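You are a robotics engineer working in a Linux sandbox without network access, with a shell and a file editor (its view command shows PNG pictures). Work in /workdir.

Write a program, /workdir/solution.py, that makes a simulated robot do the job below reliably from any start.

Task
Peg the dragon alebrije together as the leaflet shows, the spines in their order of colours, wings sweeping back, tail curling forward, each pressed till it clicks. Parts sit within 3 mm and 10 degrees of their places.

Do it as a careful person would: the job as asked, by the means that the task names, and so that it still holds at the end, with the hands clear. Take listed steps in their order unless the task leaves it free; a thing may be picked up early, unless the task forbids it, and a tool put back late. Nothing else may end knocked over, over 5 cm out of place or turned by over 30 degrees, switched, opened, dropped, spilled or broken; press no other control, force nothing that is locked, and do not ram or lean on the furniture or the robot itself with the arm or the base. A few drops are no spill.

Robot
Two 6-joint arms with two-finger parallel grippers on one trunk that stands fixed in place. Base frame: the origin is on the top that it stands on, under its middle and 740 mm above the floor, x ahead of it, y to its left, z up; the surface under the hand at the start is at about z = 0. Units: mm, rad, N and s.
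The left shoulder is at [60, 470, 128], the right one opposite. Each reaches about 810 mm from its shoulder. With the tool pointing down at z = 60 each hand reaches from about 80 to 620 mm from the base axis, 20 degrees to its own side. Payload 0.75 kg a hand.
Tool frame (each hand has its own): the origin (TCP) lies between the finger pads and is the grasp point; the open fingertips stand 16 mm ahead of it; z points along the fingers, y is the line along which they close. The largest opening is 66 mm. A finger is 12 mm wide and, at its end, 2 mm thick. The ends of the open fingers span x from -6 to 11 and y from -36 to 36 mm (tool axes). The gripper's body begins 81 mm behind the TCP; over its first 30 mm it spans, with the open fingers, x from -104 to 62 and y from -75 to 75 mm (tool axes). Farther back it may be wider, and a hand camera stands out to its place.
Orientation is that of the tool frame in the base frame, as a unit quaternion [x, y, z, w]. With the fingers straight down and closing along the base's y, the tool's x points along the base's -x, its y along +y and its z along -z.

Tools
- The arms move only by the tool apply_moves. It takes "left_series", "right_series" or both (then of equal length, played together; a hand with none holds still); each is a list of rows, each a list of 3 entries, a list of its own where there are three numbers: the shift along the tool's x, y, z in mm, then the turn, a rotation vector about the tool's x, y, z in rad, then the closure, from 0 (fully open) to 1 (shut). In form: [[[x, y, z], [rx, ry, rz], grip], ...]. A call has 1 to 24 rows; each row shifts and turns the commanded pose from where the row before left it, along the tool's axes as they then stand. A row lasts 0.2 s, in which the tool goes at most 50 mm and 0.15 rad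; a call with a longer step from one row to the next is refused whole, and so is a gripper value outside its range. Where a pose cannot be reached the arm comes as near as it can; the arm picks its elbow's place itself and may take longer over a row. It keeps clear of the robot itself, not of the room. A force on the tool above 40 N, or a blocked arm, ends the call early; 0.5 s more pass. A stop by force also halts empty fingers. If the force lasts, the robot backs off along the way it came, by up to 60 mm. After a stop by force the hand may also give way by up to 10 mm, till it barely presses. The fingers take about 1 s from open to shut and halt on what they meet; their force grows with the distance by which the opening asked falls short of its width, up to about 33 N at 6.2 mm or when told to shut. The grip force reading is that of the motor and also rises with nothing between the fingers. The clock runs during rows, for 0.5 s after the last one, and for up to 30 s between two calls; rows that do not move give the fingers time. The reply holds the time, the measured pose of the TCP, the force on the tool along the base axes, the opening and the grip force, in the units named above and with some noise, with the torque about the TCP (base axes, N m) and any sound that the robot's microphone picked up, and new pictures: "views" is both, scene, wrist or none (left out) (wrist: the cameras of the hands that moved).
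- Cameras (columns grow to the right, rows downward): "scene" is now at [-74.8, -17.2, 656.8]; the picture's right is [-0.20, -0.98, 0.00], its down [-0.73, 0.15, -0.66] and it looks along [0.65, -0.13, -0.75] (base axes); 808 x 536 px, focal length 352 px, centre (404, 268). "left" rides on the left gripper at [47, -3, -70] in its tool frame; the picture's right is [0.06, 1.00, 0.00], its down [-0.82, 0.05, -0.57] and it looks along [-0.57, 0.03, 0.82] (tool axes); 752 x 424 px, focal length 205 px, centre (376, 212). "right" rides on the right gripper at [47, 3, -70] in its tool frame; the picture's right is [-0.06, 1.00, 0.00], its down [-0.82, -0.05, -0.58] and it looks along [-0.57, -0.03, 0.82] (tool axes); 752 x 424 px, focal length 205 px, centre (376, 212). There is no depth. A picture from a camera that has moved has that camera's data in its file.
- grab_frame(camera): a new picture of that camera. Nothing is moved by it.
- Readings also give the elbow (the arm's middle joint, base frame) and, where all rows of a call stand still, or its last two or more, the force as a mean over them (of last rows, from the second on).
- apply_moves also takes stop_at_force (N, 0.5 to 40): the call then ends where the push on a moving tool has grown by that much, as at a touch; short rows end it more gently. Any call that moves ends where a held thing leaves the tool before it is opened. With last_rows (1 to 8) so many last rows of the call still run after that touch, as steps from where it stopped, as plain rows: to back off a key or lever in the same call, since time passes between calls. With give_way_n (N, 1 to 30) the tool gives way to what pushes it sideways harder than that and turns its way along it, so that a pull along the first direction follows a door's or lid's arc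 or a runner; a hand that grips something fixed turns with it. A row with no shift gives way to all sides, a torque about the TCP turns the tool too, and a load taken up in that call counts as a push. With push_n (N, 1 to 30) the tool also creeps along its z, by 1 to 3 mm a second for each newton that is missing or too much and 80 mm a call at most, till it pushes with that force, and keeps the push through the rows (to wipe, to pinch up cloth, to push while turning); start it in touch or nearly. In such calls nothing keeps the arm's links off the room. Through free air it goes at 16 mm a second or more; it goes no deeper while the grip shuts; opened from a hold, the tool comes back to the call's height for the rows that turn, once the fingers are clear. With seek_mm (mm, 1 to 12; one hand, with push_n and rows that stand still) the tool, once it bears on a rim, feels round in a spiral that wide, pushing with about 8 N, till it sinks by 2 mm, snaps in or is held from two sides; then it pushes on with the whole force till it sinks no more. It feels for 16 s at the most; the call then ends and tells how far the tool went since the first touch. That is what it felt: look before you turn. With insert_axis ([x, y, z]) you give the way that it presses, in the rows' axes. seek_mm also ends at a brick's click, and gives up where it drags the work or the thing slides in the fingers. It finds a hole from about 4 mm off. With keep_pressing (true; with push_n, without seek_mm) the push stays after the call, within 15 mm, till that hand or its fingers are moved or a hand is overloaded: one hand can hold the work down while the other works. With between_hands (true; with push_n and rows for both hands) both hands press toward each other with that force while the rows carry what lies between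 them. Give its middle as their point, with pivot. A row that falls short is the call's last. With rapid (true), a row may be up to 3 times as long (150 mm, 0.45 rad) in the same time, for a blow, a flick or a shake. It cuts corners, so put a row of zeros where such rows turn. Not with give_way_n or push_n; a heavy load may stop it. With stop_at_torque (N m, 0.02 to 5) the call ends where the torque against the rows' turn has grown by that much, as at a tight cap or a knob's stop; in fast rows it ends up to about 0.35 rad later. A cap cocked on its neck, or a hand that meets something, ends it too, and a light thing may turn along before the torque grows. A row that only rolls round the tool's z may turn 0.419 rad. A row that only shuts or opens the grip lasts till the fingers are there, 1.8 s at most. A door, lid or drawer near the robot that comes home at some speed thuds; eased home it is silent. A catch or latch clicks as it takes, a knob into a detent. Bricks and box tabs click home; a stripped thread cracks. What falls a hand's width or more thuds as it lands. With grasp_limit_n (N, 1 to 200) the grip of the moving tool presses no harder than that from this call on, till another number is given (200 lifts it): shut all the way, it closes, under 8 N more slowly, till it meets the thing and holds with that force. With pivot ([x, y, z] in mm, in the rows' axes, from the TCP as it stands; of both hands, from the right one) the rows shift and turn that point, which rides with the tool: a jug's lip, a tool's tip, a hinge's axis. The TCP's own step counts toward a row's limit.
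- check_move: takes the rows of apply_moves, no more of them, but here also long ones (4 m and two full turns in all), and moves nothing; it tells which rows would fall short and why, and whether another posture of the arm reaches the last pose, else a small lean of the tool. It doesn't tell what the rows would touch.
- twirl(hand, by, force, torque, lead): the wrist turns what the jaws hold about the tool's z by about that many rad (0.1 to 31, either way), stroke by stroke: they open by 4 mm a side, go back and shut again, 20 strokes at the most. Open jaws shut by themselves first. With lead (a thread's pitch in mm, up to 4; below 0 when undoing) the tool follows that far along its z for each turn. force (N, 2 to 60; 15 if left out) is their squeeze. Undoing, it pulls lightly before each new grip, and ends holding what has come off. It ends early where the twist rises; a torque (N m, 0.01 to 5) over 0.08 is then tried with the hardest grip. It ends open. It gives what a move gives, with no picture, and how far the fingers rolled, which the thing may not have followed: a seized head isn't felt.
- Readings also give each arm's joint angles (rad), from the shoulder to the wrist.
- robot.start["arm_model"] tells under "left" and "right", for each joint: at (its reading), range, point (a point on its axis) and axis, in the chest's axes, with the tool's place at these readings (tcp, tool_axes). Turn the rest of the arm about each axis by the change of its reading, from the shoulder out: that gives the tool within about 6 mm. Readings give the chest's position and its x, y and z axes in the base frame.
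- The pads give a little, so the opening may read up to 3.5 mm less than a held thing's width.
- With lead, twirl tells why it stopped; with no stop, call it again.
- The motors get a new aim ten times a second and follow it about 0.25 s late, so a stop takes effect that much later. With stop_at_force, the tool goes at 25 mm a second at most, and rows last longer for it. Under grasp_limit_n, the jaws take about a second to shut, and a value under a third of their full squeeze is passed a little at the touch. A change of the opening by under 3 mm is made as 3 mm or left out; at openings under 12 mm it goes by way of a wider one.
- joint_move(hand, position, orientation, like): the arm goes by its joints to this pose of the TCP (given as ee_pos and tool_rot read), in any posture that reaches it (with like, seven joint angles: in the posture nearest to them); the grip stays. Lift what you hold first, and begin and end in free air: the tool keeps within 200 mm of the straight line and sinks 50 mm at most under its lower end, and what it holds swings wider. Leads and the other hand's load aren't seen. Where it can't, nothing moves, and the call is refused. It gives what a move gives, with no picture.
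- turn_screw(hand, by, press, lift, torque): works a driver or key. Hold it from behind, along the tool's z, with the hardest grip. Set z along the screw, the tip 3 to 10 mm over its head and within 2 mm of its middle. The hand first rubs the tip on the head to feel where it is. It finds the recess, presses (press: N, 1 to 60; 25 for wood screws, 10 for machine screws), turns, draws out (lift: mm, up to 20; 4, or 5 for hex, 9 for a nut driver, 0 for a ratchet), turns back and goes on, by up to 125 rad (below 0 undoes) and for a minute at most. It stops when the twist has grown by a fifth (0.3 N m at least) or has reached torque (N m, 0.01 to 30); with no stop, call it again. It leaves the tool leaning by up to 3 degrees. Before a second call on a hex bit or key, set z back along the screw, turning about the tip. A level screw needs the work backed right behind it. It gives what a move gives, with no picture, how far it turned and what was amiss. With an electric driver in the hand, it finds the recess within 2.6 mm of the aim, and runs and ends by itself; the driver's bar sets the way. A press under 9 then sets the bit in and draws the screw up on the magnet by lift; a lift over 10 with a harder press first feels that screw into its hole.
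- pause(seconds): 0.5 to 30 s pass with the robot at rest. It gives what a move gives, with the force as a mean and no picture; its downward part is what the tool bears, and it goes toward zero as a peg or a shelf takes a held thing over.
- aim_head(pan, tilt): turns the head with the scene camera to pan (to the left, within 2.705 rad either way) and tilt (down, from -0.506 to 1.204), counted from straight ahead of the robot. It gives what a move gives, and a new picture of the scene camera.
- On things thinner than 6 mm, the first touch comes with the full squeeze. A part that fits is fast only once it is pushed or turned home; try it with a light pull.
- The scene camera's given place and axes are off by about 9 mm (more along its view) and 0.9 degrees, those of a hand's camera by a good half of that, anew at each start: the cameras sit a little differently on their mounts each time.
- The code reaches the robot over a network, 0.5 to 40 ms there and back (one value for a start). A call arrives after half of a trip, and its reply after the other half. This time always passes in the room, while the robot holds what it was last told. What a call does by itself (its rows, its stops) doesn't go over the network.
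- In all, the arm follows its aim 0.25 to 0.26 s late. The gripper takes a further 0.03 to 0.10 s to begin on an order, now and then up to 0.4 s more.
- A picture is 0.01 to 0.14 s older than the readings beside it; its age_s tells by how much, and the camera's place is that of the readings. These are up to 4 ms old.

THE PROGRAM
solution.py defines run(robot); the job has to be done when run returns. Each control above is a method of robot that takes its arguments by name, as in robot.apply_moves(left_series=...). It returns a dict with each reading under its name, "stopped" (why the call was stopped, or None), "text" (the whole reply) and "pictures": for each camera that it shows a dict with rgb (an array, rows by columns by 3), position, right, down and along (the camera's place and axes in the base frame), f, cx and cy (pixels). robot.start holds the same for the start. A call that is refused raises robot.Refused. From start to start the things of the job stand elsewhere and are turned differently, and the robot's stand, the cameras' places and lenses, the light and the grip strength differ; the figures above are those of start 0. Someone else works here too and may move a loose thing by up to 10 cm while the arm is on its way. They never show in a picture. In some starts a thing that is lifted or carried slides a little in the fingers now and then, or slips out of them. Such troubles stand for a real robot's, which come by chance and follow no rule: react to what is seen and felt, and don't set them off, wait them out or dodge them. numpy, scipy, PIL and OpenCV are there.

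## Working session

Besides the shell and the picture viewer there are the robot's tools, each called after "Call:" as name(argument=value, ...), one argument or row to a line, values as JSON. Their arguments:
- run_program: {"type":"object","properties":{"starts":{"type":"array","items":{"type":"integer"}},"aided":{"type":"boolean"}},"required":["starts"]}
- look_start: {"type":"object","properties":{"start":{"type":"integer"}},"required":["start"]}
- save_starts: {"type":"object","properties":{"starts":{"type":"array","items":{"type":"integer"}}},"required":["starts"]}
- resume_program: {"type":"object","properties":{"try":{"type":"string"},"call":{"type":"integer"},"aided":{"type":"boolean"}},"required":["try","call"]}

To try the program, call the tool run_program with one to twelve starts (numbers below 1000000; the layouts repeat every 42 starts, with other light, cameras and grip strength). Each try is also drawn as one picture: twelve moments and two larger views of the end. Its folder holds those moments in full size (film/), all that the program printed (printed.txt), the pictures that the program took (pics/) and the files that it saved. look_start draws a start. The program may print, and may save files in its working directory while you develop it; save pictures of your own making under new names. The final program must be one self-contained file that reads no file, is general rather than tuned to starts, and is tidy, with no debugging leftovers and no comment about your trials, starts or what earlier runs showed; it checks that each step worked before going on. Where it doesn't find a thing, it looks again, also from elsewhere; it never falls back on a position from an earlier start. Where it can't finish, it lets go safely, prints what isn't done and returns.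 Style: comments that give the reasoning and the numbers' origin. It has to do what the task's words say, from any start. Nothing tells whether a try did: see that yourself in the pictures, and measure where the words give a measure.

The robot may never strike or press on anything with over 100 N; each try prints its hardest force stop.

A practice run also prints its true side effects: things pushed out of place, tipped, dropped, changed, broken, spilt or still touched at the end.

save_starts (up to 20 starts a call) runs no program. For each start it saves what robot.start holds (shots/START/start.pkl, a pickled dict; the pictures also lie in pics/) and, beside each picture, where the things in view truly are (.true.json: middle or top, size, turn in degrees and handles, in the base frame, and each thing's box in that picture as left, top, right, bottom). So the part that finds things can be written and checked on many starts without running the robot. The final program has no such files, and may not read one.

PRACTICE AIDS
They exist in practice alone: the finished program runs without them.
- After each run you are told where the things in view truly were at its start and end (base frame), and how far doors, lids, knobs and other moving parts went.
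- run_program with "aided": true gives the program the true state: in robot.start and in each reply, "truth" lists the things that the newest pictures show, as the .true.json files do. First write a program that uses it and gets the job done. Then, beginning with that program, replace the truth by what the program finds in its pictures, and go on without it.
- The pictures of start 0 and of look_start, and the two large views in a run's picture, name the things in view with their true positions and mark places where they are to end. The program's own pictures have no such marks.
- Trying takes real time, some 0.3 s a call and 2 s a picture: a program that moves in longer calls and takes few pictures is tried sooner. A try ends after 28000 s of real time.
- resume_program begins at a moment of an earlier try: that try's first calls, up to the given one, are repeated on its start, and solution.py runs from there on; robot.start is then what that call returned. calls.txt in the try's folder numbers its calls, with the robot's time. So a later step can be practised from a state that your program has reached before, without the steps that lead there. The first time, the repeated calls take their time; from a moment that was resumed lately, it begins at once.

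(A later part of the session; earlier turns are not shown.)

```bash
cd /workdir; sed -n 420,890p src/e_job.py | head -c 29500
```

```text
        arm.open_to(part.opening)
        clear = max(p.top[1] for p in self.on_board(part.board)) + 45 - grasp[2, 3]
        self.approach(arm, part.board, lambda: target(max(clear, 85)))
        arm.move(target(clear), target(40), stride=20)
        before = target(0)
        self.observe(arm, part.board)
        if np.linalg.norm(to6(inv(before) @ target(0)) * [1, 1, 0, 0, 0, 100]) > 4:  # a twisted peg would jam
            raise Trouble(f"two looks at the {part.board} do not agree")
        arm.hover(target(0), np.zeros(3), 0.9)
        try:
            picture = arm.open_to(0, look=True)["pictures"][arm.name]
            dbg('closed', arm.opening, arm.force, d6(inv(target(0)) @ arm.tool()))
            if abs(arm.opening - part.thickness + 1) > 3:
                raise Trouble(f"the {part.name} is not between the fingers")
        except Trouble:
            arm.open_to(part.opening)
            raise
        # The pads centre the part and lay it flat; along them it stays as it stood.
        off = to6(inv(target(0)) @ arm.tool()) * [1, 0, 1, 0, 1, 0]
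        return Hold(part, inv(grasp @ from6(off)), arm.own_view(picture))

    def draw_out(self, arm):
        """A hand cannot work right beside its arm's foot. Where a part stands there, draw its board outward by another."""
        board = arm.name + " board"
        for _ in range(2):
            B, parts = self.rig.place(board), self.on_board(board)
            room = {p: foot_clearance(arm, p.standing(B) @ p.grasps[0], p.opening) for p in parts}
            handles = [p for p in parts if room[p] > 12]
            if not handles or min(room.values()) > 4:
                return
            way = min(parts, key=room.get).standing(B)[:2, 3] - arm.shoulder[:2]
            way *= min(15 - min(room.values()), 22) / np.linalg.norm(way)  # twice that is still under 5 cm
            # A pull in line with the board's middle turns it least.
            part = min(handles, key=lambda p: abs(np.linalg.det([(p.standing(B) - B)[:2, 3], way])))
            others = np.r_[self.tall_balls(), self.dragon_balls(self.rig.place("dragon"))]
            self.hold_down(None)
            self.park(self.other(arm))
            self.grip(part, max(part.grasps, key=lambda grasp: min(room_at(arm, part.standing(B) @ grasp, others), 25)))
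            start = arm.tool()
            try:
                for _ in range(2):  # the second time makes up what friction has kept back
                    arm.shove([shift(*np.r_[way, 0] + (start - arm.tool())[:3, 3]) @ arm.command])
                    dbg('DRAWN', part.name, way, (arm.tool() - start)[:3, 3], arm.force, arm.opening)
            finally:
                self.rig.forget(board, shift(*(arm.tool() - start)[:2, 3]) @ self.rig.place(board))
                arm.open_to(part.opening)
            arm.rise(100)
            self.locate(arm, board)

    def pick(self, part):
        arm = self.arm_for(part)
        self.rig.clicked = False
        part.hold = self.grip(part, self.best_grasp(part, self.rig.place("dragon"))[1])
        part.state, part.dots = "hand", part.hold.dots
        start, board = arm.tool(), inv(arm.tool()) @ self.rig.place(part.board)
        if part.lean:  # a leaning peg binds in its socket
            peg = part.standing(self.rig.place(part.board)) @ shift(z=-PEG / 2)
            arm.jump(peg @ turn(y=-part.lean / 2) @ inv(peg) @ arm.command)
        picture = arm.rise(80, look=True)["pictures"][arm.name]
        self.rig.touch(part.board)
        self.check_hold(arm, picture)
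        lying, lifted = (stands_out(arm.view(picture), T) for T in (self.rig.place(part.board), arm.tool() @ board))
        dbg('  board', round(1000 * lying), round(1000 * lifted))
        if lifted < lying + 0.01:
            self.observe(arm, part.board, picture)
            return
        arm.move(shift(z=4) @ start, stride=6)
        self.rig.forget(part.board)
        # Where the board has dropped off on the way down, the peg now stands on top of it, and the part is kept.
        if arm.tool()[2, 3] < start[2, 3] + 9:
            arm.open_to(part.opening)
            part.state, part.hold = "board", None
        raise Trouble(f"the board came up with the {part.name}")

    def insert(self, part):
        """Set the peg half way into its slot, feeling round where it meets the rim."""
        arm = self.arm_for(part)

        def target(x, y, height):
            return part.seated(self.rig.place("dragon")) @ shift(x, y, height + PEG) @ inv(part.hold.pose)

        def depth():
            return PEG - (inv(part.seated(self.rig.place("dragon"))) @ arm.tool() @ part.hold.pose)[2, 3]

        # Where the camera would look past an end of the dragon, the first look is taken from nearer its middle.
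        eye = carry(inv(self.rig.place("dragon")) @ target(0, 0, 0), [47, 0, -70])[0]
        self.approach(arm, "dragon", lambda: target(np.clip(eye, -140, 130) - eye, 0, 64))
        arm.move(target(0, 0, 55), target(0, 0, 24), stride=20)
        for x, y in FEELING:
            picture = arm.look()
            self.check_hold(arm, picture)
            self.observe(arm, "dragon", picture)
            arm.hover(target(x, y, 4), carry(part.hold.pose, [0, 0, -PEG]), 0.55)
            step, free = depth() - 3.5, min(arm.force[2], 5)
            log = [depth()]  # dbg(
            # The rim stops the tip at a depth of about 1 mm; friction alone may hold the arm up too.
            for _ in range(7):
                arm.jump(shift(z=step) @ arm.command)
                log += [depth(), arm.force[2]]  # dbg(
                step = -2
                if depth() > 6.5 or arm.force[2] > free + (4 if depth() < 4 else 8):
                    break
            dbg('PECK', part.name, (x, y), round(free), np.array(log))
            self.rig.touch("dragon")
            if depth() > 6.5 or self.rig.clicked:
                return
            part.hold.knock()
            arm.rise(25)
        raise Trouble(f"the {part.name} did not find its slot")

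    def push(self, part, forces, floor, plumb=False):
        """Press harder and harder until a click, or until the TCP is less than floor mm over the slot. Then let go."""
        arm = self.arm_for(part)
        command, start = arm.command, arm.tool()
        # Straight down, a push near either end would tip the dragon. It is slanted toward the middle of the feet
        # (x = 30), by 20 degrees at the tail, which is still too little to slide them.
        slant = 0 if self.holder or plumb else (30 - SLOTS[part.slot, 0]) / 310
        way = (inv(start) @ self.rig.place("dragon"))[:3, :3] @ [slant, 0, -1] / np.hypot(slant, 1)
        self.rig.touch("dragon")
        try:
            for force in forces:
                if self.rig.clicked or arm.tool()[2, 3] < SLOTS[part.slot, 2] + floor:
                    break
                # The soft arm gives sideways under load, which cocks a part that is pressed on top: steer that back.
                back = plumb * np.clip((inv(arm.tool()) @ start)[:3, 3], [-3, -3, 0], [3, 3, 0])
                arm.play([[back.round(1).tolist(), [0, 0, 0], arm.grip]] + arm.still(5),
                         push_n=force, insert_axis=way.round(3).tolist())
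                dbg('  press', force, round(start[2, 3] - arm.tool()[2, 3], 1), arm.force, arm.opening)
            arm.jump(command @ shift(z=(inv(start) @ arm.tool())[2, 3] + 2))
        finally:  # whatever happens, the hand must not lift the dragon by this part
            if arm.opening > 1:
                arm.open_to(part.thickness + 22)
            part.state, part.hold = "home" if self.rig.clicked else "slot", None

    def press_in_grip(self, part):
        # The fingers begin to slip at about 24 N, and their tips are to stay 3 mm up. A horn, on which they slip
        # sooner, is only let down into its hole.
        self.push(part, () if part.name == "horn" else FORCES[:-1], 16 + 3)
        self.arm_for(part).rise(part.top[1] + 30)

    def turn_back(self, part, grasp, spin):
        """A horn may have rolled between the pads or on the hole's rim. While it is loose, that is undone."""
        arm, around = self.arm_for(part), np.r_[self.tall_balls(), arm_balls(self.holder, self.holder.tool())]
        command, start, spin = arm.command, arm.tool(), 0.8 * spin  # a little less, so as not to overshoot
        dbg('SPUN', round(np.degrees(spin)), [round(np.degrees(wrap(np.radians(t['yaw']) - yaw_of(self.rig.place('dragon'))))) for t in _LOG[-1].get('truth', []) if 'horn' in t['name'] and np.linalg.norm((t['centre'] - arm.tool()[:3, 3])[:2]) < 12])
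        # Where the hand has no room to turn that way, it takes hold from further round. 3 degrees are let be.
        for ahead in (0, spin / 2, spin) if abs(spin) > 0.05 else ():
            begin, end = (inv(grasp) @ turn(z=angle) @ grasp for angle in (ahead, ahead - spin))
            if min(room_at(arm, start @ begin, around), room_at(arm, start @ end, around)) > 0:
                if ahead:
                    arm.open_to(part.opening)
                    arm.jump(command @ begin)
                    arm.open_to(0)
                arm.jump(command @ end)
                dbg('  turned from', np.degrees(ahead), arm.opening, arm.force)
                return

    def press_on_cone(self, part):
        """A horn's point is too small to press on. Fingers that shut on its steep upper part wedge there instead."""
        arm, grasp = self.arm_for(part), shift(z=26) @ part.grasps[0]

        def target():
            return part.seated(self.rig.place("dragon")) @ grasp

        arm.open_to(part.opening)
        self.approach(arm, "dragon", lambda: shift(z=44) @ target())
        arm.hover(target(), np.array([2.5, 0, 16]), 0.9)
        picture = arm.open_to(0, look=True)["pictures"][arm.name]
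        dbg('cone', arm.opening, arm.force)
        if arm.opening < 2:
            part.state = "lost"
            raise Trouble("the horn is no longer in its hole")
        self.turn_back(part, grasp, part.dots.spin(arm.own_view(picture), inv(grasp)))
        self.push(part, FORCES, 34)
        arm.rise(50)

    def press_on_top(self, part):
        """Where the part slips in the grip before it clicks, the shut fingertips press on its top."""
        arm, grasp = self.arm_for(part), self.best_grasp(part, self.rig.place("dragon"))[1]

        def target(height, lean):
            top = part.seated(self.rig.place("dragon")) @ shift(part.top[0], 0, part.top[1]) @ turn(z=yaw_of(grasp @ DOWN)) @ DOWN
            out = (top[:2, 3] - arm.shoulder[:2]) / np.linalg.norm(top[:2, 3] - arm.shoulder[:2])
            return frame(turn(lean * out[1], -lean * out[0])[:3, :3] @ top[:3, :3], top[:3, 3]) @ shift(-2.5, 0, -18 - height)

        # Far out, a tall part's top is only reached with the wrist leaning toward the shoulder.
        lean = next((lean for lean in (0, 0.07, 0.14, 0.21) if arm.slack(target(36, lean)) > 0), 0.28)
        arm.open_to(30)
        self.approach(arm, "dragon", lambda: target(30, lean))
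        arm.open_to(0)
        arm.hover(target(8, lean), np.array([2.5, 0, 18]), 0.7)
        self.push(part, FORCES, part.top[1] + 18 - 6, plumb=part.name != "tail")
        arm.rise(30)

    def hold_down(self, arm):
        """Let this arm's fingertips press the rump onto the table; with None, neither."""
        if self.holder not in (None, arm):
            holder, self.holder = self.holder, None
            self.rig.touch("dragon")
            holder.jump(holder.command)
            holder.rise(60)
        if arm is not self.holder:
            self.park(self.other(arm))
            arm.open_to(16)
            self.approach(arm, "dragon", lambda: shift(z=60) @ self.rig.place("dragon") @ BACK)
            arm.move(shift(z=25) @ self.rig.place("dragon") @ BACK)
            arm.hover(shift(z=8) @ self.rig.place("dragon") @ BACK, np.zeros(3), 2)
            self.holder = arm
            arm.play(arm.still(6), push_n=7, keep_pressing=True)
            self.rig.touch("dragon")
            dbg('hold', arm.force, d6(inv(self.rig.place("dragon") @ BACK) @ arm.tool()))
            if np.linalg.norm((arm.tool() - self.rig.place("dragon") @ BACK)[:3, 3]) > 9:
                raise Trouble(f"the {arm.name} hand has missed the rump")

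    def mount(self, part):
        arm = self.arm_for(part)
        if part.state == "board":
            self.draw_out(self.left)
            self.draw_out(self.right)
        if part.state != "slot":
            self.make_room(part)
        self.hold_down(self.other(arm) if self.needs_hold(part) else None)
        if not self.holder:
            self.park(self.other(arm))
        if part.state == "board":
            self.pick(part)
        if part.state == "hand":
            self.insert(part)
            self.press_in_grip(part)
        if part.state == "slot" and part.name == "horn":
            self.press_on_cone(part)
        if part.state == "slot":
            self.press_on_top(part)
        if part.state != "home":
            raise Trouble(f"the {part.name} has not clicked")

    # ----- a part that has slipped -----

    def meet(self, first, options):
        """Bring one hand to where the other can come to it, both leaning as little as may be.

        Each option is a pose of the second hand in the first one's tool frame. Returns the one chosen.
        """
        second = self.other(first)
        self.park(second)
        turns = np.array([turn(z=yaw) @ turn(y=lean) @ DOWN @ turn(z=roll) for yaw, roll in lattice(*[np.arange(0, 6.2, 0.26)] * 2)
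                          for lean in (0.5, 0.8, 1.1)])
        poses = np.concatenate([shift(x, y, 290) @ turns for x, y in lattice((200, 260, 320), (-60, 0, 60))])
        balls, best = self.all_balls(None), (0, None, None)
        for option in options:
            pairs = (first, poses), (second, poses @ option), (second, poses @ option @ shift(z=-100))
            merit = np.min([np.minimum(arm.slack(T), 0.3) * (1 - T[:, 2, 2]) for arm, T in pairs], axis=0)
            # Each wrist stays on its own side.
            merit *= np.all([arm.side * (T[:, 1, 3] - arm.hand * T[:, 1, 2]) > 90 for arm, T in pairs], axis=0)
            free = (k for k in np.argsort(-merit)[:300] if all(clearance(arm, T[k], balls) > 40 for arm, T in pairs))
            k = next(free, None)
            if k is not None and merit[k] > best[0]:
                best = merit[k], poses[k], option
        if best[1] is None:
            raise Trouble("the hands have no room to meet")
        dbg('meet', first.name, round(best[0], 2), best[1][:3, 3], best[1][:3, 2], (best[1] @ best[2])[:3, 2])
        self.travel(first, best[1])
        return best[2]

    def seize(self, arm, target, width, deeper=0):
        """Go ahead along the fingers to a pose and shut them on something that wide. Returns how far off they are."""
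        start = arm.command
        try:
            arm.move(target @ shift(z=-12), stride=15)
            arm.hover(target, np.zeros(3), 1.2)
            arm.jump(arm.command @ shift(z=deeper))
            arm.open_to(0)
            dbg('seized', arm.name, arm.opening, arm.force, d6(inv(target) @ arm.tool()))
            if abs(arm.opening - width + 1) > 3:
                raise Trouble(f"the {arm.name} fingers have missed")
        except Trouble:
            arm.open_to(36)
            arm.play(arm.rows([start], 15))
            raise
        return from6(to6(inv(target) @ arm.tool()) * [1, 0, 1, 0, 1, 0])

    def take_peg(self, arm, part, T, faces):
        """Shut the fingers on the peg of a part that shows its face at about T."""
        grasp = part.by_peg(-np.sign(T[2, 1]))
        arm.open_to(26)
        picture = self.travel(arm, T @ grasp @ shift(15, 0, -75), look=True)
        faces = faces + [Face(arm.view(picture), part, self.known_balls(part))]
        T = fit_faces(faces, T @ shift(*part.rim.mean(0)) @ turn(x=np.pi / 2), 30, (-6, 0, 6))
        dbg('  peg', truth_off(part, T))
        grasp = part.by_peg(-np.sign(T[2, 1]))
        arm.move(T @ grasp @ shift(z=-45))
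        part.peg = inv(grasp @ self.seize(arm, T @ grasp, PEG_WIDTH, 4))
        part.state, part.hand, part.hold = "by its peg", arm.name, None

    def hand_over(self, part):
        """Pass a part that is held by its peg to the other hand, which takes it as from the board."""
        giver, taker = self.arm_for(part), self.other(self.arm_for(part))
        if giver.opening < PEG_WIDTH / 3:
            part.state = "lost"
            raise Trouble(f"the {part.name} has slipped out")
        part.hand = taker.name
        try:
            grasp = self.best_grasp(part, self.rig.place("dragon"))[1]
        finally:
            part.hand = giver.name
        grasp = shift(z=max(32 - grasp[2, 3], 0)) @ grasp  # the fingertips of the two hands stay 15 mm apart
        self.meet(giver, [part.peg @ grasp])
        taker.open_to(36)
        target = giver.tool() @ part.peg @ grasp
        self.travel(taker, target @ shift(z=-part.top[1] - 10))
        self.seize(taker, target, part.thickness)
        off = to6(inv(giver.tool() @ part.peg @ grasp) @ taker.tool()) * [1, 0, 1, 0, 1, 0]
        giver.open_to(30)
        part.state, part.hand = "hand", taker.name
        part.hold = Hold(part, inv(grasp @ from6(off)), taker.own_view(taker.look()))
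        giver.move(giver.tool() @ shift(z=-80), stride=15)
        picture = taker.look()
        part.hold = Hold(part, part.hold.pose, taker.own_view(picture))
        part.dots = part.hold.dots
        dbg('  handed', truth_off(part, taker.tool() @ part.hold.pose))
        self.park(giver)

    def examine(self, part):
        """The other hand looks at a held part's face. One that has slipped far is taken by its peg."""
        arm, helper = self.arm_for(part), self.other(self.arm_for(part))
        # Planes through the pads, facing either way; the camera looks from 220 mm, on the side of the other wrist.
        planes = [shift(z=35) @ frame([[0, side, 0], [0, 0, side], [1, 0, 0]]) for side in (-1, 1)]
        eye = self.meet(arm, [plane @ shift(z=135) @ DOWN for plane in planes])
        picture = self.travel(helper, arm.tool() @ eye, look=True)
        face = Face(helper.view(picture), part, self.known_balls(part))
        pose = inv(arm.tool()) @ fit_faces([face], arm.tool() @ eye @ DOWN @ shift(z=-135), 70, (0,))
        if pose[:3, 1] @ part.hold.pose[:3, 1] < 0:  # a symmetric part looks alike from both sides
            pose = pose @ turn(z=np.pi)
        dbg('  examined', truth_off(part, arm.tool() @ pose), d6(inv(part.hold.pose) @ pose))
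        slip = to6(inv(part.hold.pose) @ pose) * [1, 0, 1, 0, 1, 0]
        if np.linalg.norm(slip * [1, 0, 1, 0, 60, 0]) < 4:  # no more than the error between the two hands
            slip[:] = 0
        new = part.hold.pose @ from6(slip)
        if carry(new, [0, 0, -PEG])[2] < part.top[1] + 14 and new[2, 2] < -np.cos(0.3):
            part.hold = Hold(part, new, arm.own_view(arm.look()))
            return
        self.meet(arm, [pose @ part.by_peg(np.sign(pose[:3, 1] @ eye[:3, 2]))])
        self.take_peg(helper, part, arm.tool() @ pose, [])
        arm.open_to(36)
        arm.move(arm.tool() @ shift(z=-100), stride=15)

    def known_balls(self, part):
        """The painted things other than this part. A part's balls line its rim, so they are repeated further in."""
        D = self.rig.place("dragon")
        rims = [placed(p.seated(D) if p.state == "home" else p.standing(self.rig.place(p.board)), p.balls + [0, 0, 0, 6])
                for p in self.parts if p is not part]
        return np.concatenate([self.tall_balls(), placed(D, DRAGON)] + [
            rim + share * (rim.mean(0) - rim) for rim in rims for share in (0, 0.4, 0.8)])

    def fetch(self, part):
        """Look for a fallen part, with the head and then from above its board and the dragon, and take it by its peg."""
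        arm, known = self.arm_for(part), self.known_balls(part)
        for thing in (None, part.board, "dragon"):
            T = self.rig.place(thing or "dragon")
            view = arm.view(self.look_at(arm, T[:3, 3], self.across(arm, T), 0, 340)) if thing else self.overview
            rating, T = Face(view, part, known).find(shift(300, 0, 6), 560)
            dbg('fallen', thing, round(rating, 2), truth_off(part, T))
            if rating > 0.3:
                break
        else:
            return
        middle = carry(T, part.rim.mean(0))
        eye = min(self.rig.arms, key=lambda arm: np.linalg.norm(arm.shoulder - middle))
        self.park(self.other(eye))
        yaw = np.arctan2(*(middle - eye.shoulder)[1::-1])
        faces = [Face(eye.view(self.look_at(eye, middle, yaw + turned, -0.1, 180)), part, known) for turned in (0.9, -0.9)]
        T = fit_faces(faces, shift(*middle[:2]), 50, range(4, 25, 5))
        dbg('  lies', truth_off(part, T))
        grasp = T @ part.by_peg(-np.sign(T[2, 1]))
        room = {a: min(room_at(a, grasp @ shift(z=z), known) for z in (0, -75)) for a in self.rig.arms}
        taker = self.other(arm) if room[self.other(arm)] > 15 else max(room, key=room.get)
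        if room[taker] < -5:
            raise Trouble(f"the {part.name} lies where no hand can take it")
        self.park(self.other(taker))
        self.take_peg(taker, part, T, faces if taker is eye else [])
        taker.rise(120)

    def regain(self, part):
        """After a trouble, see what has become of the part, and get it into a proper grip again."""
        if part.state == "hand" and self.arm_for(part).opening < part.thickness / 3:
            part.state, part.hold = "lost", None
        if part.state == "hand":
            self.examine(part)
        elif part.state != "by its peg":
            self.fetch(part)
        if part.state == "by its peg":
            self.hand_over(part)
        if part.state == "lost":
            raise Trouble(f"the {part.name} is not to be seen")

    # ----- the whole -----

    def get_clear(self):
        self.hold_down(None)
        for arm in self.rig.arms:
            self.park(arm)

    def recover(self):
        """Get clear, and see whether anything has been moved."""
        self.get_clear()
        for thing, T in self.survey().items():
            change = to6(inv(self.rig.place(thing)) @ T)
            dbg('survey', thing, d6(inv(self.rig.place(thing)) @ T))
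            if np.linalg.norm(change[:2]) > 16 or abs(change[5]) > 0.13:
                arm = min(self.rig.arms, key=lambda arm: np.linalg.norm(arm.shoulder - T[:3, 3]))
                self.locate(arm, thing, T)
                self.park(arm)

    def persist(self, part):
        """Mount a part, taking it up again after each trouble."""
        for attempt in range(6):
            dbg('=====', part.name, part.state)
            try:
                if attempt:
                    self.recover()
                    if part.state == "home":
                        return
                    self.regain(part)
                self.mount(part)
                return
            except Trouble as trouble:
                print(f"{part.name}: {trouble}")
                dbg('TROUBLE', trouble)

    def assemble(self):
        """The order is binding, so the work ends at a part that cannot be mounted."""
        self.prepare()
        for part in self.parts:
            self.persist(part)
            if part.state != "home":
                return

    def let_go(self):
        """Lay a part that is still held on the freest spot of the table."""
        self.get_clear()
        for part in self.parts:
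            if part.state in ("hand", "by its peg"):
                arm = self.arm_for(part)
                balls = self.all_balls(arm)
                spot = max((shift(x, arm.side * y, 130) @ DOWN for x, y in lattice(range(200, 501, 30), range(100, 471, 30))),
                           key=lambda T: room_at(arm, shift(z=-100) @ T, balls))
                self.travel(arm, spot)
                try:
                    arm.move(shift(z=-108) @ spot, stride=8, stop_at_force=6)
                except Trouble:  # it has touched down
                    pass
                arm.open_to(40)
                part.state, part.hold = "lost", None
                arm.rise(120)

    def work(self):
        for step in (self.assemble, self.let_go, self.get_clear):
            try:
                step()
            except Trouble as trouble:
                print(trouble)
        missing = [p.name for p in self.parts if p.state != "home"]
        print("Not done: " + ", ".join(missing) if missing else "All parts have clicked home.")


def run(robot):
    Job(robot).work()
```

```bash
cd /workdir; cat src/d_room.py
```

```text
# ---------------------------------------------------------------------------
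# The parts. A part's frame lies on its shoulder, z up the peg, x toward the dragon's tail.
# ---------------------------------------------------------------------------

PEG, PEG_WIDTH = 14.0, 8.0  # of every peg, to a millimetre or two


class Part:
    """One part: its socket on the board, its slot in the dragon, its outline (x, z) and how it is taken."""

    def __init__(self, name, colour, hand, socket, slot, outline, thickness, grips, opening, top, lean=0.0, yaw=0.0):
        self.name, self.colour, self.hand, self.socket, self.slot = name, colour, hand, socket, slot
        self.board = hand + " board"
        self.thickness, self.opening, self.top, self.yaw = thickness, opening, top, yaw
        # A grip is (x, z, yaw, pitch); pitch lifts the camera. The pads' middle lies 2.5 mm from the TCP toward it.
        self.grasps = [shift(x, 0, z) @ turn(z=a) @ turn(y=b) @ DOWN @ shift(-2.5) for x, z, a, b in grips]
        self.lean = lean  # top-heavy parts lean in their loose sockets, about the peg's middle
        corners = np.array([(x, 0, z) for x, z in outline], float)
        self.rim = np.concatenate([np.linspace(a, b, int(np.linalg.norm(b - a) / 0.1), endpoint=False)
                                   for a, b in zip(corners, np.roll(corners, -1, axis=0))])
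        self.balls = np.c_[self.rim[::50], np.full(len(self.rim[::50]), thickness / 2)]
        self.balls[:, [0, 2]] += 2.5 * np.sign(self.balls[:, [0, 2]].mean(0) - self.balls[:, [0, 2]])
        self.state = "board"  # then "hand", "slot" and, after the click, "home"; after a slip, "lost" or "by its peg"
        self.hold = self.dots = None

    def standing(self, board):
        return board @ shift(*self.socket, BOARD[0, 2] - PEG / 2) @ turn(y=self.lean) @ shift(z=PEG / 2) @ turn(z=self.yaw)

    def seated(self, dragon):
        return dragon @ shift(*SLOTS[self.slot]) @ turn(z=self.yaw)

    def by_peg(self, side):
        """A grasp from one face on the peg's narrow sides, the part pointing toward the camera.

        The fingertips stay 2 mm short of the other face, on which the part may be lying.
        """
        return frame([[0, side, 0], [0, 0, side], [1, 0, 0]], (0, 0, -8)) @ shift(-2.5, 0, self.thickness / 2 - 19)


SPINE_SOCKETS = [(-50, 30), (-25, -30), (50, 30), (75, -30), (-75, -30), (0, 30), (25, -30)]


def leaflet_steps():
    """The parts in the leaflet's order. Outlines and sockets are measured from hand pictures."""
    def both_sides(half):
        return [(-x, z) for x, z in half] + half[::-1]

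    def either_way(x, z, pitch=0.0):
        return (x, z, 0, pitch), (x, z, np.pi, pitch)

    parts = [Part(f"{colour} spine", colour, "left", SPINE_SOCKETS[k], k, both_sides([(8.5, 0), (10.5, 0.3 * h), (7.5, 0.65 * h), (0.1, h)]),
                  8, either_way(0, 23), 24, (0, h))
             for k, (colour, h) in enumerate(zip(HUES, (34, 40, 45, 47, 45, 40, 34)))]
    # The horns stand only 27 mm apart, so the fingers close along the body, with the other horn between them.
    parts += [Part("horn", "white", "right", socket, slot, both_sides([(7, 0), (6.5, 15), (4.3, 32), (1.2, 46)]),
                   12, [(0, 24, 0, 0)], 26, (0, 46), yaw=np.pi / 2) for socket, slot in (((25, -35), 8), ((75, -35), 7))]
    # Ears, tail and wings are taken high, so that the fingers' wide roots, the palm and the camera stay over all tips.
    parts += [Part("ear", "yellow", "right", socket, slot, both_sides([(7, 0), (12.5, 19), (11.5, 36), (0.1, 55)]),
                   7, either_way(0, 40), 15, (0, 56)) for socket, slot in (((-25, -35), 9), ((-75, -35), 10))]
    tail = [(-8, 0), (-6, 28), (19, 65), (19, 80), (10, 92), (5, 102), (12, 105), (22, 99), (36, 82), (36, 57), (10, 18), (8, 0)]
    tail_grips = (7, 38, 0, 0.05), (7, 38, np.pi, -0.15)  # from behind, the camera has to lean away from the curl
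    parts.append(Part("tail", "green", "right", (50, 30), 11, tail, 12, tail_grips, 24, (12, 104), lean=0.052))
    wing = [(-11, 0), (-14, 44), (0, 73), (30, 89), (66, 85), (57, 65), (72, 60), (55, 44), (64, 34), (33, 19), (10, 0)]
    parts += [Part("wing", "orange", "right", socket, slot, wing, 7, either_way(0, 38, 0.05), 17, (7, 82), lean=0.07)
              for socket, slot in (((-75, 45), 13), ((-75, 5), 12))]
    return parts


class Dots:
    """The dark dots on a horn, as its hand sees them. Being round, it shows by nothing else how it is turned."""
    STEP = 0.025  # rad round the horn, about half a pixel

    def __init__(self, view, pose):
        self.middle = self.unrolled(view, pose)[15:-15, 32:-32]

    def unrolled(self, view, pose):
        z, angle = np.meshgrid(np.arange(0, 34, 0.4), np.pi + self.STEP * np.arange(-50, 51), indexing="ij")
        radius = np.interp(z, (0, 15, 32), (6.7, 6.3, 4.3))
        points = np.stack([radius * np.cos(angle), radius * np.sin(angle), z], -1)
        tone = np.log(view.sample(view.project(points, pose)).sum(2) + 30)
        return cv2.morphologyEx(tone, cv2.MORPH_BLACKHAT, np.ones((15, 1)))

    def spin(self, view, pose):
        """How far the horn is turned about its own axis from a pose; 0 where the dots are not made out."""
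        score = cv2.matchTemplate(self.unrolled(view, pose), self.middle, cv2.TM_CCOEFF_NORMED)
        dbg('  dots', score.max(), np.unravel_index(score.argmax(), score.shape))
        return self.STEP * (score.max(0).argmax() - 32) * (score.max() > 0.5)


class Hold:
    """How a part lies between the fingers, followed in the pictures of the hand's own camera.

    Where the grip gives, the part sinks by its weight, and a top-heavy one also swings round the pads.
    The camera sees it edge on: its ends and dots give directions, and the width of the edge gives distance.
    """

    def __init__(self, part, pose, view):
        self.first = self.pose = pose  # in the tool frame, as is the view
        self.round = part.name == "horn"
        self.dots = Dots(view, pose) if self.round else None
        self.slide = np.zeros(2)  # sunk (mm) and swung (rad)
        self.slides = lattice(np.arange(-1, 14, 0.5), np.arange(0, 0.33, 0.01) if part.lean else [0])
        eye = carry(inv(pose), view.pose[:3, 3]) * [1, 0, 1]
        ray = part.rim - eye
        angle, distance = np.arctan2(ray[:, 0], -ray[:, 2]), np.linalg.norm(ray, axis=1)
        # One row of points a pixel, on the nearest edge, and 12 rows and a millimetre beyond the outline.
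        # Of a horn only the middle strip is taken: its flanks look alike however it swings.
        rows = np.rint((angle - angle.min()) * view.f).astype(int)
        depth = np.full(rows.max() + 1, np.inf)
        np.minimum.at(depth, rows, distance)
        beyond = np.pad(np.zeros((len(depth) - 4, 11), bool), ((14, 14), (2, 2)), constant_values=True)
        depth = np.pad(ndimage.minimum_filter1d(depth, 3), 12, mode="edge")
        angle = angle.min() + (np.arange(len(depth)) - 12) / view.f
        middle = eye + depth[:, None] * np.c_[np.sin(angle), 0 * angle, -np.cos(angle)]
        points = middle[:, None] + np.outer(np.linspace(-1, 1, 15), [0, 1.5 if self.round else part.thickness / 2 + 1, 0])
        # What is nearer than about 25 mm shows black.
        shown = view.holds(view.project(points, pose), 10).all(1) & (carry(inv(view.pose) @ pose, middle)[:, 2] > 25)
        self.points, self.beyond = points[shown], beyond[shown]
        self.pad = carry(inv(pose), [2.5, 0, 14])  # the pads pinch hardest at their tips
        self.reference = view.sample(view.project(self.points, pose), self.likeness(view))

    def likeness(self, view):
        """A map that is 1 on the part's plain paint, in light or shade, and 0 on its dots and most else."""
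        uv = view.project(self.points[:, 5:10][~self.beyond[:, 7]], self.pose)
        bright = view.rgb.sum(2)
        tint = cv2.GaussianBlur((view.rgb - bright[..., None] / 3) / (bright[..., None] + 25), (0, 0), 0.8)
        own = np.median(view.sample(uv, tint), axis=(0, 1))
        off = np.linalg.norm(tint - own, axis=2)
        if self.round:  # a white horn takes on the table's tint, so its brightness has to help
            level = bright / np.median(view.sample(uv, bright))
            return np.float32(np.exp(-(off / 0.045) ** 4) * ramp(level, 2, 1.5) * ramp(level, 0.3, 0.55))
        beside = cv2.morphologyEx(bright, cv2.MORPH_CLOSE, np.ones((13, 1)))
        return np.float32(np.exp(-(off / (0.06 + 0.35 * np.linalg.norm(own))) ** 4) * ramp(bright / (beside + 1), 0.4, 0.9))

    def knock(self):
        """Each pad holds a round part at one point only, so a knock on its peg swings it either way."""
        if self.round:
            self.slides = lattice(self.slide[:1], np.arange(-0.4, 0.4, 0.01))

    def moved(self, slide, roll=0.0):
        return self.first @ shift(*self.pad - [0, 0, slide[0]]) @ turn(roll, slide[1]) @ shift(*-self.pad)

    def follow(self, view):
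        """Update the pose from a new picture, if that is plain enough. Returns whether the part is recognised at all."""
        like = self.likeness(view)

        def seen(slide, roll):
            return view.sample(view.project(self.points, self.moved(slide, roll)), like)

        def misfit(slide, roll):
            more = seen(slide, roll) - self.reference
            weight = np.where(self.beyond & (more > 0), 0.25, 1)  # something of the same colour may lie behind
            return np.mean(weight * np.tanh(more / 0.5) ** 2) + 0.003 * np.sum(np.abs(slide - self.slide) / [3, 0.07])

        # The socket held the part a degree or so askew in the first picture; that must not be taken for a swing.
        best = self.slide
        for _ in range(2):
            roll = min(np.arange(-0.03, 0.031, 0.0025), key=lambda roll: misfit(best, roll))
            best = min(self.slides, key=lambda slide: misfit(slide, roll))
        alike = np.corrcoef(seen(best, roll).ravel(), self.reference.ravel())[0, 1]
        self.quality = alike  # dbg(
        if alike > 0.6:
            self.slide, self.pose = best, self.moved(best)
        return alike > 0.45  # a change of light or background alone leaves 0.5 or more


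class Face:
    """A picture in which a part shows its face: lying on the table, or held up by the other hand."""

    def __init__(self, view, part, known):
        cues = Cues(view)
        own = cues.paper if part.colour == "white" else cues.paint * ramp(cues.hue_off(HUES[part.colour]), 18, 10)
        own = cv2.morphologyEx(np.float32(own), cv2.MORPH_CLOSE, np.ones((3, 3)))  # over the small dots
        self.view, self.part, self.map = view, part, np.maximum(own, np.float32(0.3 * (1 - cues.lit)))  # fingers hide it
        ahead = carry(inv(view.pose), known[:, :3])[:, 2]
        for (u, v), radius in zip(view.project(known[ahead > 30, :3]), view.f * (known[:, 3] / ahead)[ahead > 30]):
            cv2.circle(self.map, (int(u), int(v)), int(radius), 0, -1)  # the known things bear the same colours
        self.map = cv2.GaussianBlur(self.map, (0, 0), 1)
        self.rim = part.rim[::15]
        along = np.roll(self.rim, -1, 0) - np.roll(self.rim, 1, 0)
        self.outward = np.cross(along, [0, 1, 0]) / np.linalg.norm(along, axis=1, keepdims=True)

    def find(self, plane, within):
        """Rating and rough pose of the part, either face up, in a plane and so many mm from its origin."""
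        found = []
        for side in (-1, 1):
            lying = turn(x=side * np.pi / 2) @ shift(*-self.rim.mean(0))
            layers = [(self.map, 0, carry(lying, np.concatenate([self.rim + d * self.outward for d in offsets]))[:, :2], weight)
                      for offsets, weight in (((-2, -5), 1), ((3, 7), -1))]
            rating, T = search(self.view, layers, np.eye(4), within, np.pi, np.clip(within / 50, 1.5, 4), plane)
            found.append((rating, plane @ T @ lying))
        return max(found, key=lambda pair: pair[0])

    def rating(self, T):
        """How much more of the colour lies just inside the outline than just outside it."""
        eye = carry(inv(T), self.view.pose[:3, 3])
        # Where the narrow side shows, the outline is that of the far face.
        near = np.sign(eye[1]) * np.tanh(-np.sum(self.outward * (eye - self.rim), axis=1) / 5)
        edge = self.rim + np.outer(near, [0, self.part.thickness / 2, 0])
        uv = self.view.project(edge[:, None] + np.array([-3, -1, 1, 3])[:, None] * self.outward[:, None], T)
        return np.mean(self.view.sample(uv, self.map) @ [0.5, 0.5, -0.5, -0.5] * self.view.holds(uv).all(1))


def fit_faces(faces, plane, within, heights):
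    """Pose of a part that lies at one of some heights over a plane, from the last picture and then from all."""
    def rating(T):
        return np.mean([face.rating(T) for face in faces])

    T = max((faces[-1].find(plane @ shift(z=height), within)[1] for height in heights), key=rating)
    spread = np.array([4, 4, 4, 0.1, 0.1, 0.1])
    best = minimize(lambda v: 0.005 * v @ v - rating(T @ from6(v * spread)), np.zeros(6), method="Nelder-Mead",
                    options={"initial_simplex": np.r_[np.zeros((1, 6)), np.eye(6)], "xatol": 0.02})
    T = T @ from6(best.x * spread)
    dbg('  faces', [round(float(face.rating(T)), 2) for face in faces], best.x * spread)
    if rating(T) < 0.25:
        raise Trouble(f"the {faces[0].part.name} is not made out")
    return T


# ---------------------------------------------------------------------------
# The room, as balls (x, y, z, radius), and the hand, as boxes
# ---------------------------------------------------------------------------


def placed(T, balls):
    return np.c_[carry(T, balls[:, :3]), balls[:, 3]]


def string_of_balls(a, b, radius):
    count = int(np.linalg.norm(np.subtract(b, a)) / (0.7 * radius)) + 2
    return np.c_[np.linspace(a, b, count), np.full(count, radius)]


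DRAGON = np.array([[x, 0, ridge - width + 3, width] for x, width, ridge in SECTIONS]
                  + [[x, y, z, r] for x in (-35, 100) for side in (-1, 1) for y, z, r in ((54 * side, 8, 18), (42 * side, 35, 16))])
BOARD_BALLS = np.c_[lattice(np.linspace(-91, 91, 14), np.linspace(-51, 51, 8)), np.full((112, 2), 9.0)]
# The sheet is 420 mm wide and 265 mm high and leans back by a quarter of that.
LEAFLET = np.array([[x, 0.25 * z + 10, z, 14] for x, z in lattice(np.linspace(-200, 200, 23), np.linspace(10, 255, 15))]
                   + [[x, y, 20, 20] for x, y in lattice((-190, 190), range(30, 190, 25))])
POLE = np.r_[string_of_balls((0, 0, 30), (-70, 0, 600), 30), [[0, 0, 0, 55]]]
# From side views of the hand, in its frame: x from and to, half width in y (beyond the opening, for the first two), z.
HAND = np.array([[-14, 14, 13, -5, 18], [-33, 33, 25, -70, -5], [-26, 26, 78, -100, -68], [24, 76, 24, -110, -58],
                 [-118, -25, 36, -135, -86], [-42, 42, 42, -235, -95]], float)


def from_hand(T, points, opening):
    width = HAND[:, 2] + opening / 2 * (np.arange(len(HAND)) < 2)
    low, high = np.c_[HAND[:, 0], -width, HAND[:, 3]], np.c_[HAND[:, 1], width, HAND[:, 4]]
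    p = carry(inv(T), points)[:, None]
    return np.linalg.norm(p - np.clip(p, low, high), axis=2).min(1)


def foot_clearance(arm, T, opening):
    """The robot keeps the hand out of a dome round the arm's own foot; its size is what check_move tells."""
    return from_hand(T, [[*arm.shoulder[:2], 9]], opening)[0] - 121


def clearance(arm, T, balls, opening=30.0):
    """Least distance (mm) from the hand at a pose, and from its arm, to the balls."""
    distance, joints = from_hand(T, balls[:, :3], opening), arm.links(T)
    for a, b in zip(joints, joints[1:]):
        share = np.clip((balls[:, :3] - a) @ (b - a) / ((b - a) @ (b - a)), 0, 1)
        distance = np.minimum(distance, np.linalg.norm(balls[:, :3] - a - share[:, None] * (b - a), axis=1) - 40)
    return (distance - balls[:, 3]).min()


def room_at(arm, T, balls):
    """Clearance, with the room that the joints have left counted in at 150 mm a radian."""
    return min(clearance(arm, T, balls), 150 * arm.slack(T))


def arm_balls(arm, T):
    shoulder, elbow, wrist = arm.links(T)
    hand = np.r_[string_of_balls((0, 0, -35), (0, 0, -200), 48), string_of_balls((0, -55, -85), (0, 55, -85), 28),
                 string_of_balls((50, 0, -85), (-85, 0, -110), 36)]
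    return np.r_[placed(T, hand), string_of_balls(shoulder, elbow, 45), string_of_balls(elbow, wrist, 42)]


# Where the body is narrow enough for the fingers: the rump and the snout, with the camera on the outer side.
RUMP, SNOUT = shift(132, 0, 62) @ turn(z=np.pi) @ DOWN, shift(-139, 0, 96) @ DOWN
SNOUT_LEANING = shift(-143, 0, 96) @ turn(y=-0.3) @ DOWN  # away from the horns
BACK = shift(136, 0, 94) @ turn(z=np.pi) @ DOWN  # the fingertips on top of the rump, beside the tail's slot


def fork(grasp):
    """The opening that just nips an end with the pads' leading edges. Shut fingers would squeeze it out like a pip."""
    return 2 * np.interp(grasp[0, 3] - 6 * np.sign(grasp[0, 3]), *SECTIONS[:, :2].T) - 3.5


def axle(grasp):
    """The x about which the dragon turns when an end is moved sideways.

    Its feet rub round x = 25, some 85 mm from there on average; that puts the pivot beyond this middle.
    """
    return 25 - 85 ** 2 / (grasp[0, 3] - 25)


def plan_slide(start, low, tall, holds, wanted, fault):
    """Cheapest way to slide the dragon to a good place, as a list of ((arm, grasp), poses); None if there is none.

    Both ends taper, so a pinch there neither pulls nor twists: the dragon is steered like a wheelbarrow.
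    The body has to keep off the low balls, the hand off the tall ones. wanted(poses) gives a
    rough extra cost of ending at many places at once; fault(pose) adds what only a slow test shows.
    """
    cell, origin = np.array([12, 12, 2 * np.pi / 48]), (24, 30, 0)
    first = np.array([start[0, 3], start[1, 3], yaw_of(start)])
    grid = on_table(*np.moveaxis((np.moveaxis(np.indices((49, 61, 48)), 0, -1) - origin) * cell + first, -1, 0))
    floor = lattice(range(-200, 800, 5), range(-700, 700, 5))

    def spot(p):
        return np.moveaxis(grid[..., :2, :2] @ p[:2] + grid[..., :2, 3], -1, 0)

    def distance_map(balls):
        room = np.full(len(floor), np.inf)
        for ball in balls:
            room = np.minimum(room, np.hypot(*(floor - ball[:2]).T) - ball[3])
        return lambda u, v: ndimage.map_coordinates(room.reshape(280, 200), [v / 5 + 140, u / 5 + 40], order=1)

    to_low, to_tall = distance_map(low), distance_map(tall)
    # The table's front edge lies just behind the pole.
    room = np.min([np.minimum(to_low(*spot(ball)), spot(ball)[0] + 10) - ball[3] for ball in DRAGON], axis=0)
    toll = np.where(room > min(8, room[origin] - 5), 1 + np.maximum(35 - room, 0) / 6, np.inf)
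    toll[[0, -1]] = toll[:, [0, -1]] = np.inf
    tolls = []
    for arm, grasp in holds:
        below, beside = to_low(*spot(grasp[:2, 3])), to_tall(*spot(carry(grasp, [0, 0, -90])))
        free = (arm.slack(grid @ grasp) > 0.1) & (arm.slack(grid @ shift(z=50) @ grasp) > 0)
        free &= np.hypot(*(spot(grasp[:2, 3]).T - arm.shoulder[:2]).T) > 200
        # The fingers stay above the boards, and the hand reaches 78 mm to the side.
        free &= (below > min(45, below[origin] - 5)) & (beside > np.clip(beside[origin] - 5, 60, 88))
        tolls.append(np.where(free, toll, np.inf))
    tolls, pivots = np.array(tolls), np.array([axle(grasp) for _, grasp in holds])

    # A search in waves that keeps the cheapest arrival in each cell. Rows are x, y, yaw, hold, cost, parent.
    # Costs are in mm of sliding: a step of yaw swings the hand by 25 mm, and a new grip counts as 200.
    def key_of(rows):
        index = np.rint([rows[:, 3], *((rows[:, :3] - first) / cell + origin).T]).astype(int)
        return np.ravel_multi_index(index, tolls.shape, ("clip", "clip", "clip", "wrap"))

    nodes, best = np.zeros((0, 6)), np.full(tolls.size, np.inf)
    wave, lengths = np.array([[*first, k, 0, -1] for k in range(len(holds))]), 1.0
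    while len(wave):
        key = key_of(wave)
        wave[:, 4] += lengths * tolls.ravel()[key]
        order = np.argsort(wave[:, 4])
        order = order[np.unique(key[order], return_index=True)[1]]
        order = order[wave[order, 4] < np.minimum(best[key[order]] - 5, 2500)]
        best[key[order]] = wave[order, 4]
        x, y, yaw, hold, cost = wave[order, :5].T
        parent, pivot = len(nodes) + np.arange(len(order)), pivots[hold.astype(int)]
        nodes = np.r_[nodes, wave[order]]
        wave, lengths = [np.c_[x, y, yaw, 0 * x + k, cost + 200, parent] for k in range(len(holds))], [1] * len(holds)
        for push, turned in ((3, 1), (3, -1), (20, 0), (20, 1), (20, -1)):  # some push keeps the end in the fork
            new = yaw + turned * cell[2]
            way = pivot * (np.exp(1j * yaw) - np.exp(1j * new)) + np.sign(pivot) * push * np.exp(0.5j * (yaw + new))
            wave.append(np.c_[x + way.real, y + way.imag, new, hold, cost, parent])
            lengths.append(np.hypot(push, 25 * turned))
        wave, lengths = np.concatenate(wave), np.repeat(lengths, len(order))
    total = nodes[:, 4] + wanted(on_table(*nodes[:, :3].T)) + 12 * (tolls.ravel()[key_of(nodes)] - 1)
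    order = np.argsort(total)
    order = order[np.sort(np.unique(key_of(nodes[order]) % toll.size, return_index=True)[1])]
    least, last = np.inf, None
    for candidate in order[:1500]:
        if total[candidate] >= least:
            break
        exact = total[candidate] + fault(on_table(*nodes[candidate, :3]))
        if exact < least:
            least, last = exact, candidate
    if last is None:
        return None
    legs = []
    while nodes[last, 5] >= 0:
        node, last = nodes[last], int(nodes[last, 5])
        if node[3] == nodes[last, 3]:
            if not legs or legs[0][0] is not holds[int(node[3])]:
                legs.insert(0, (holds[int(node[3])], []))
            legs[0][1].insert(0, on_table(*node[:3]))
    return legs
```

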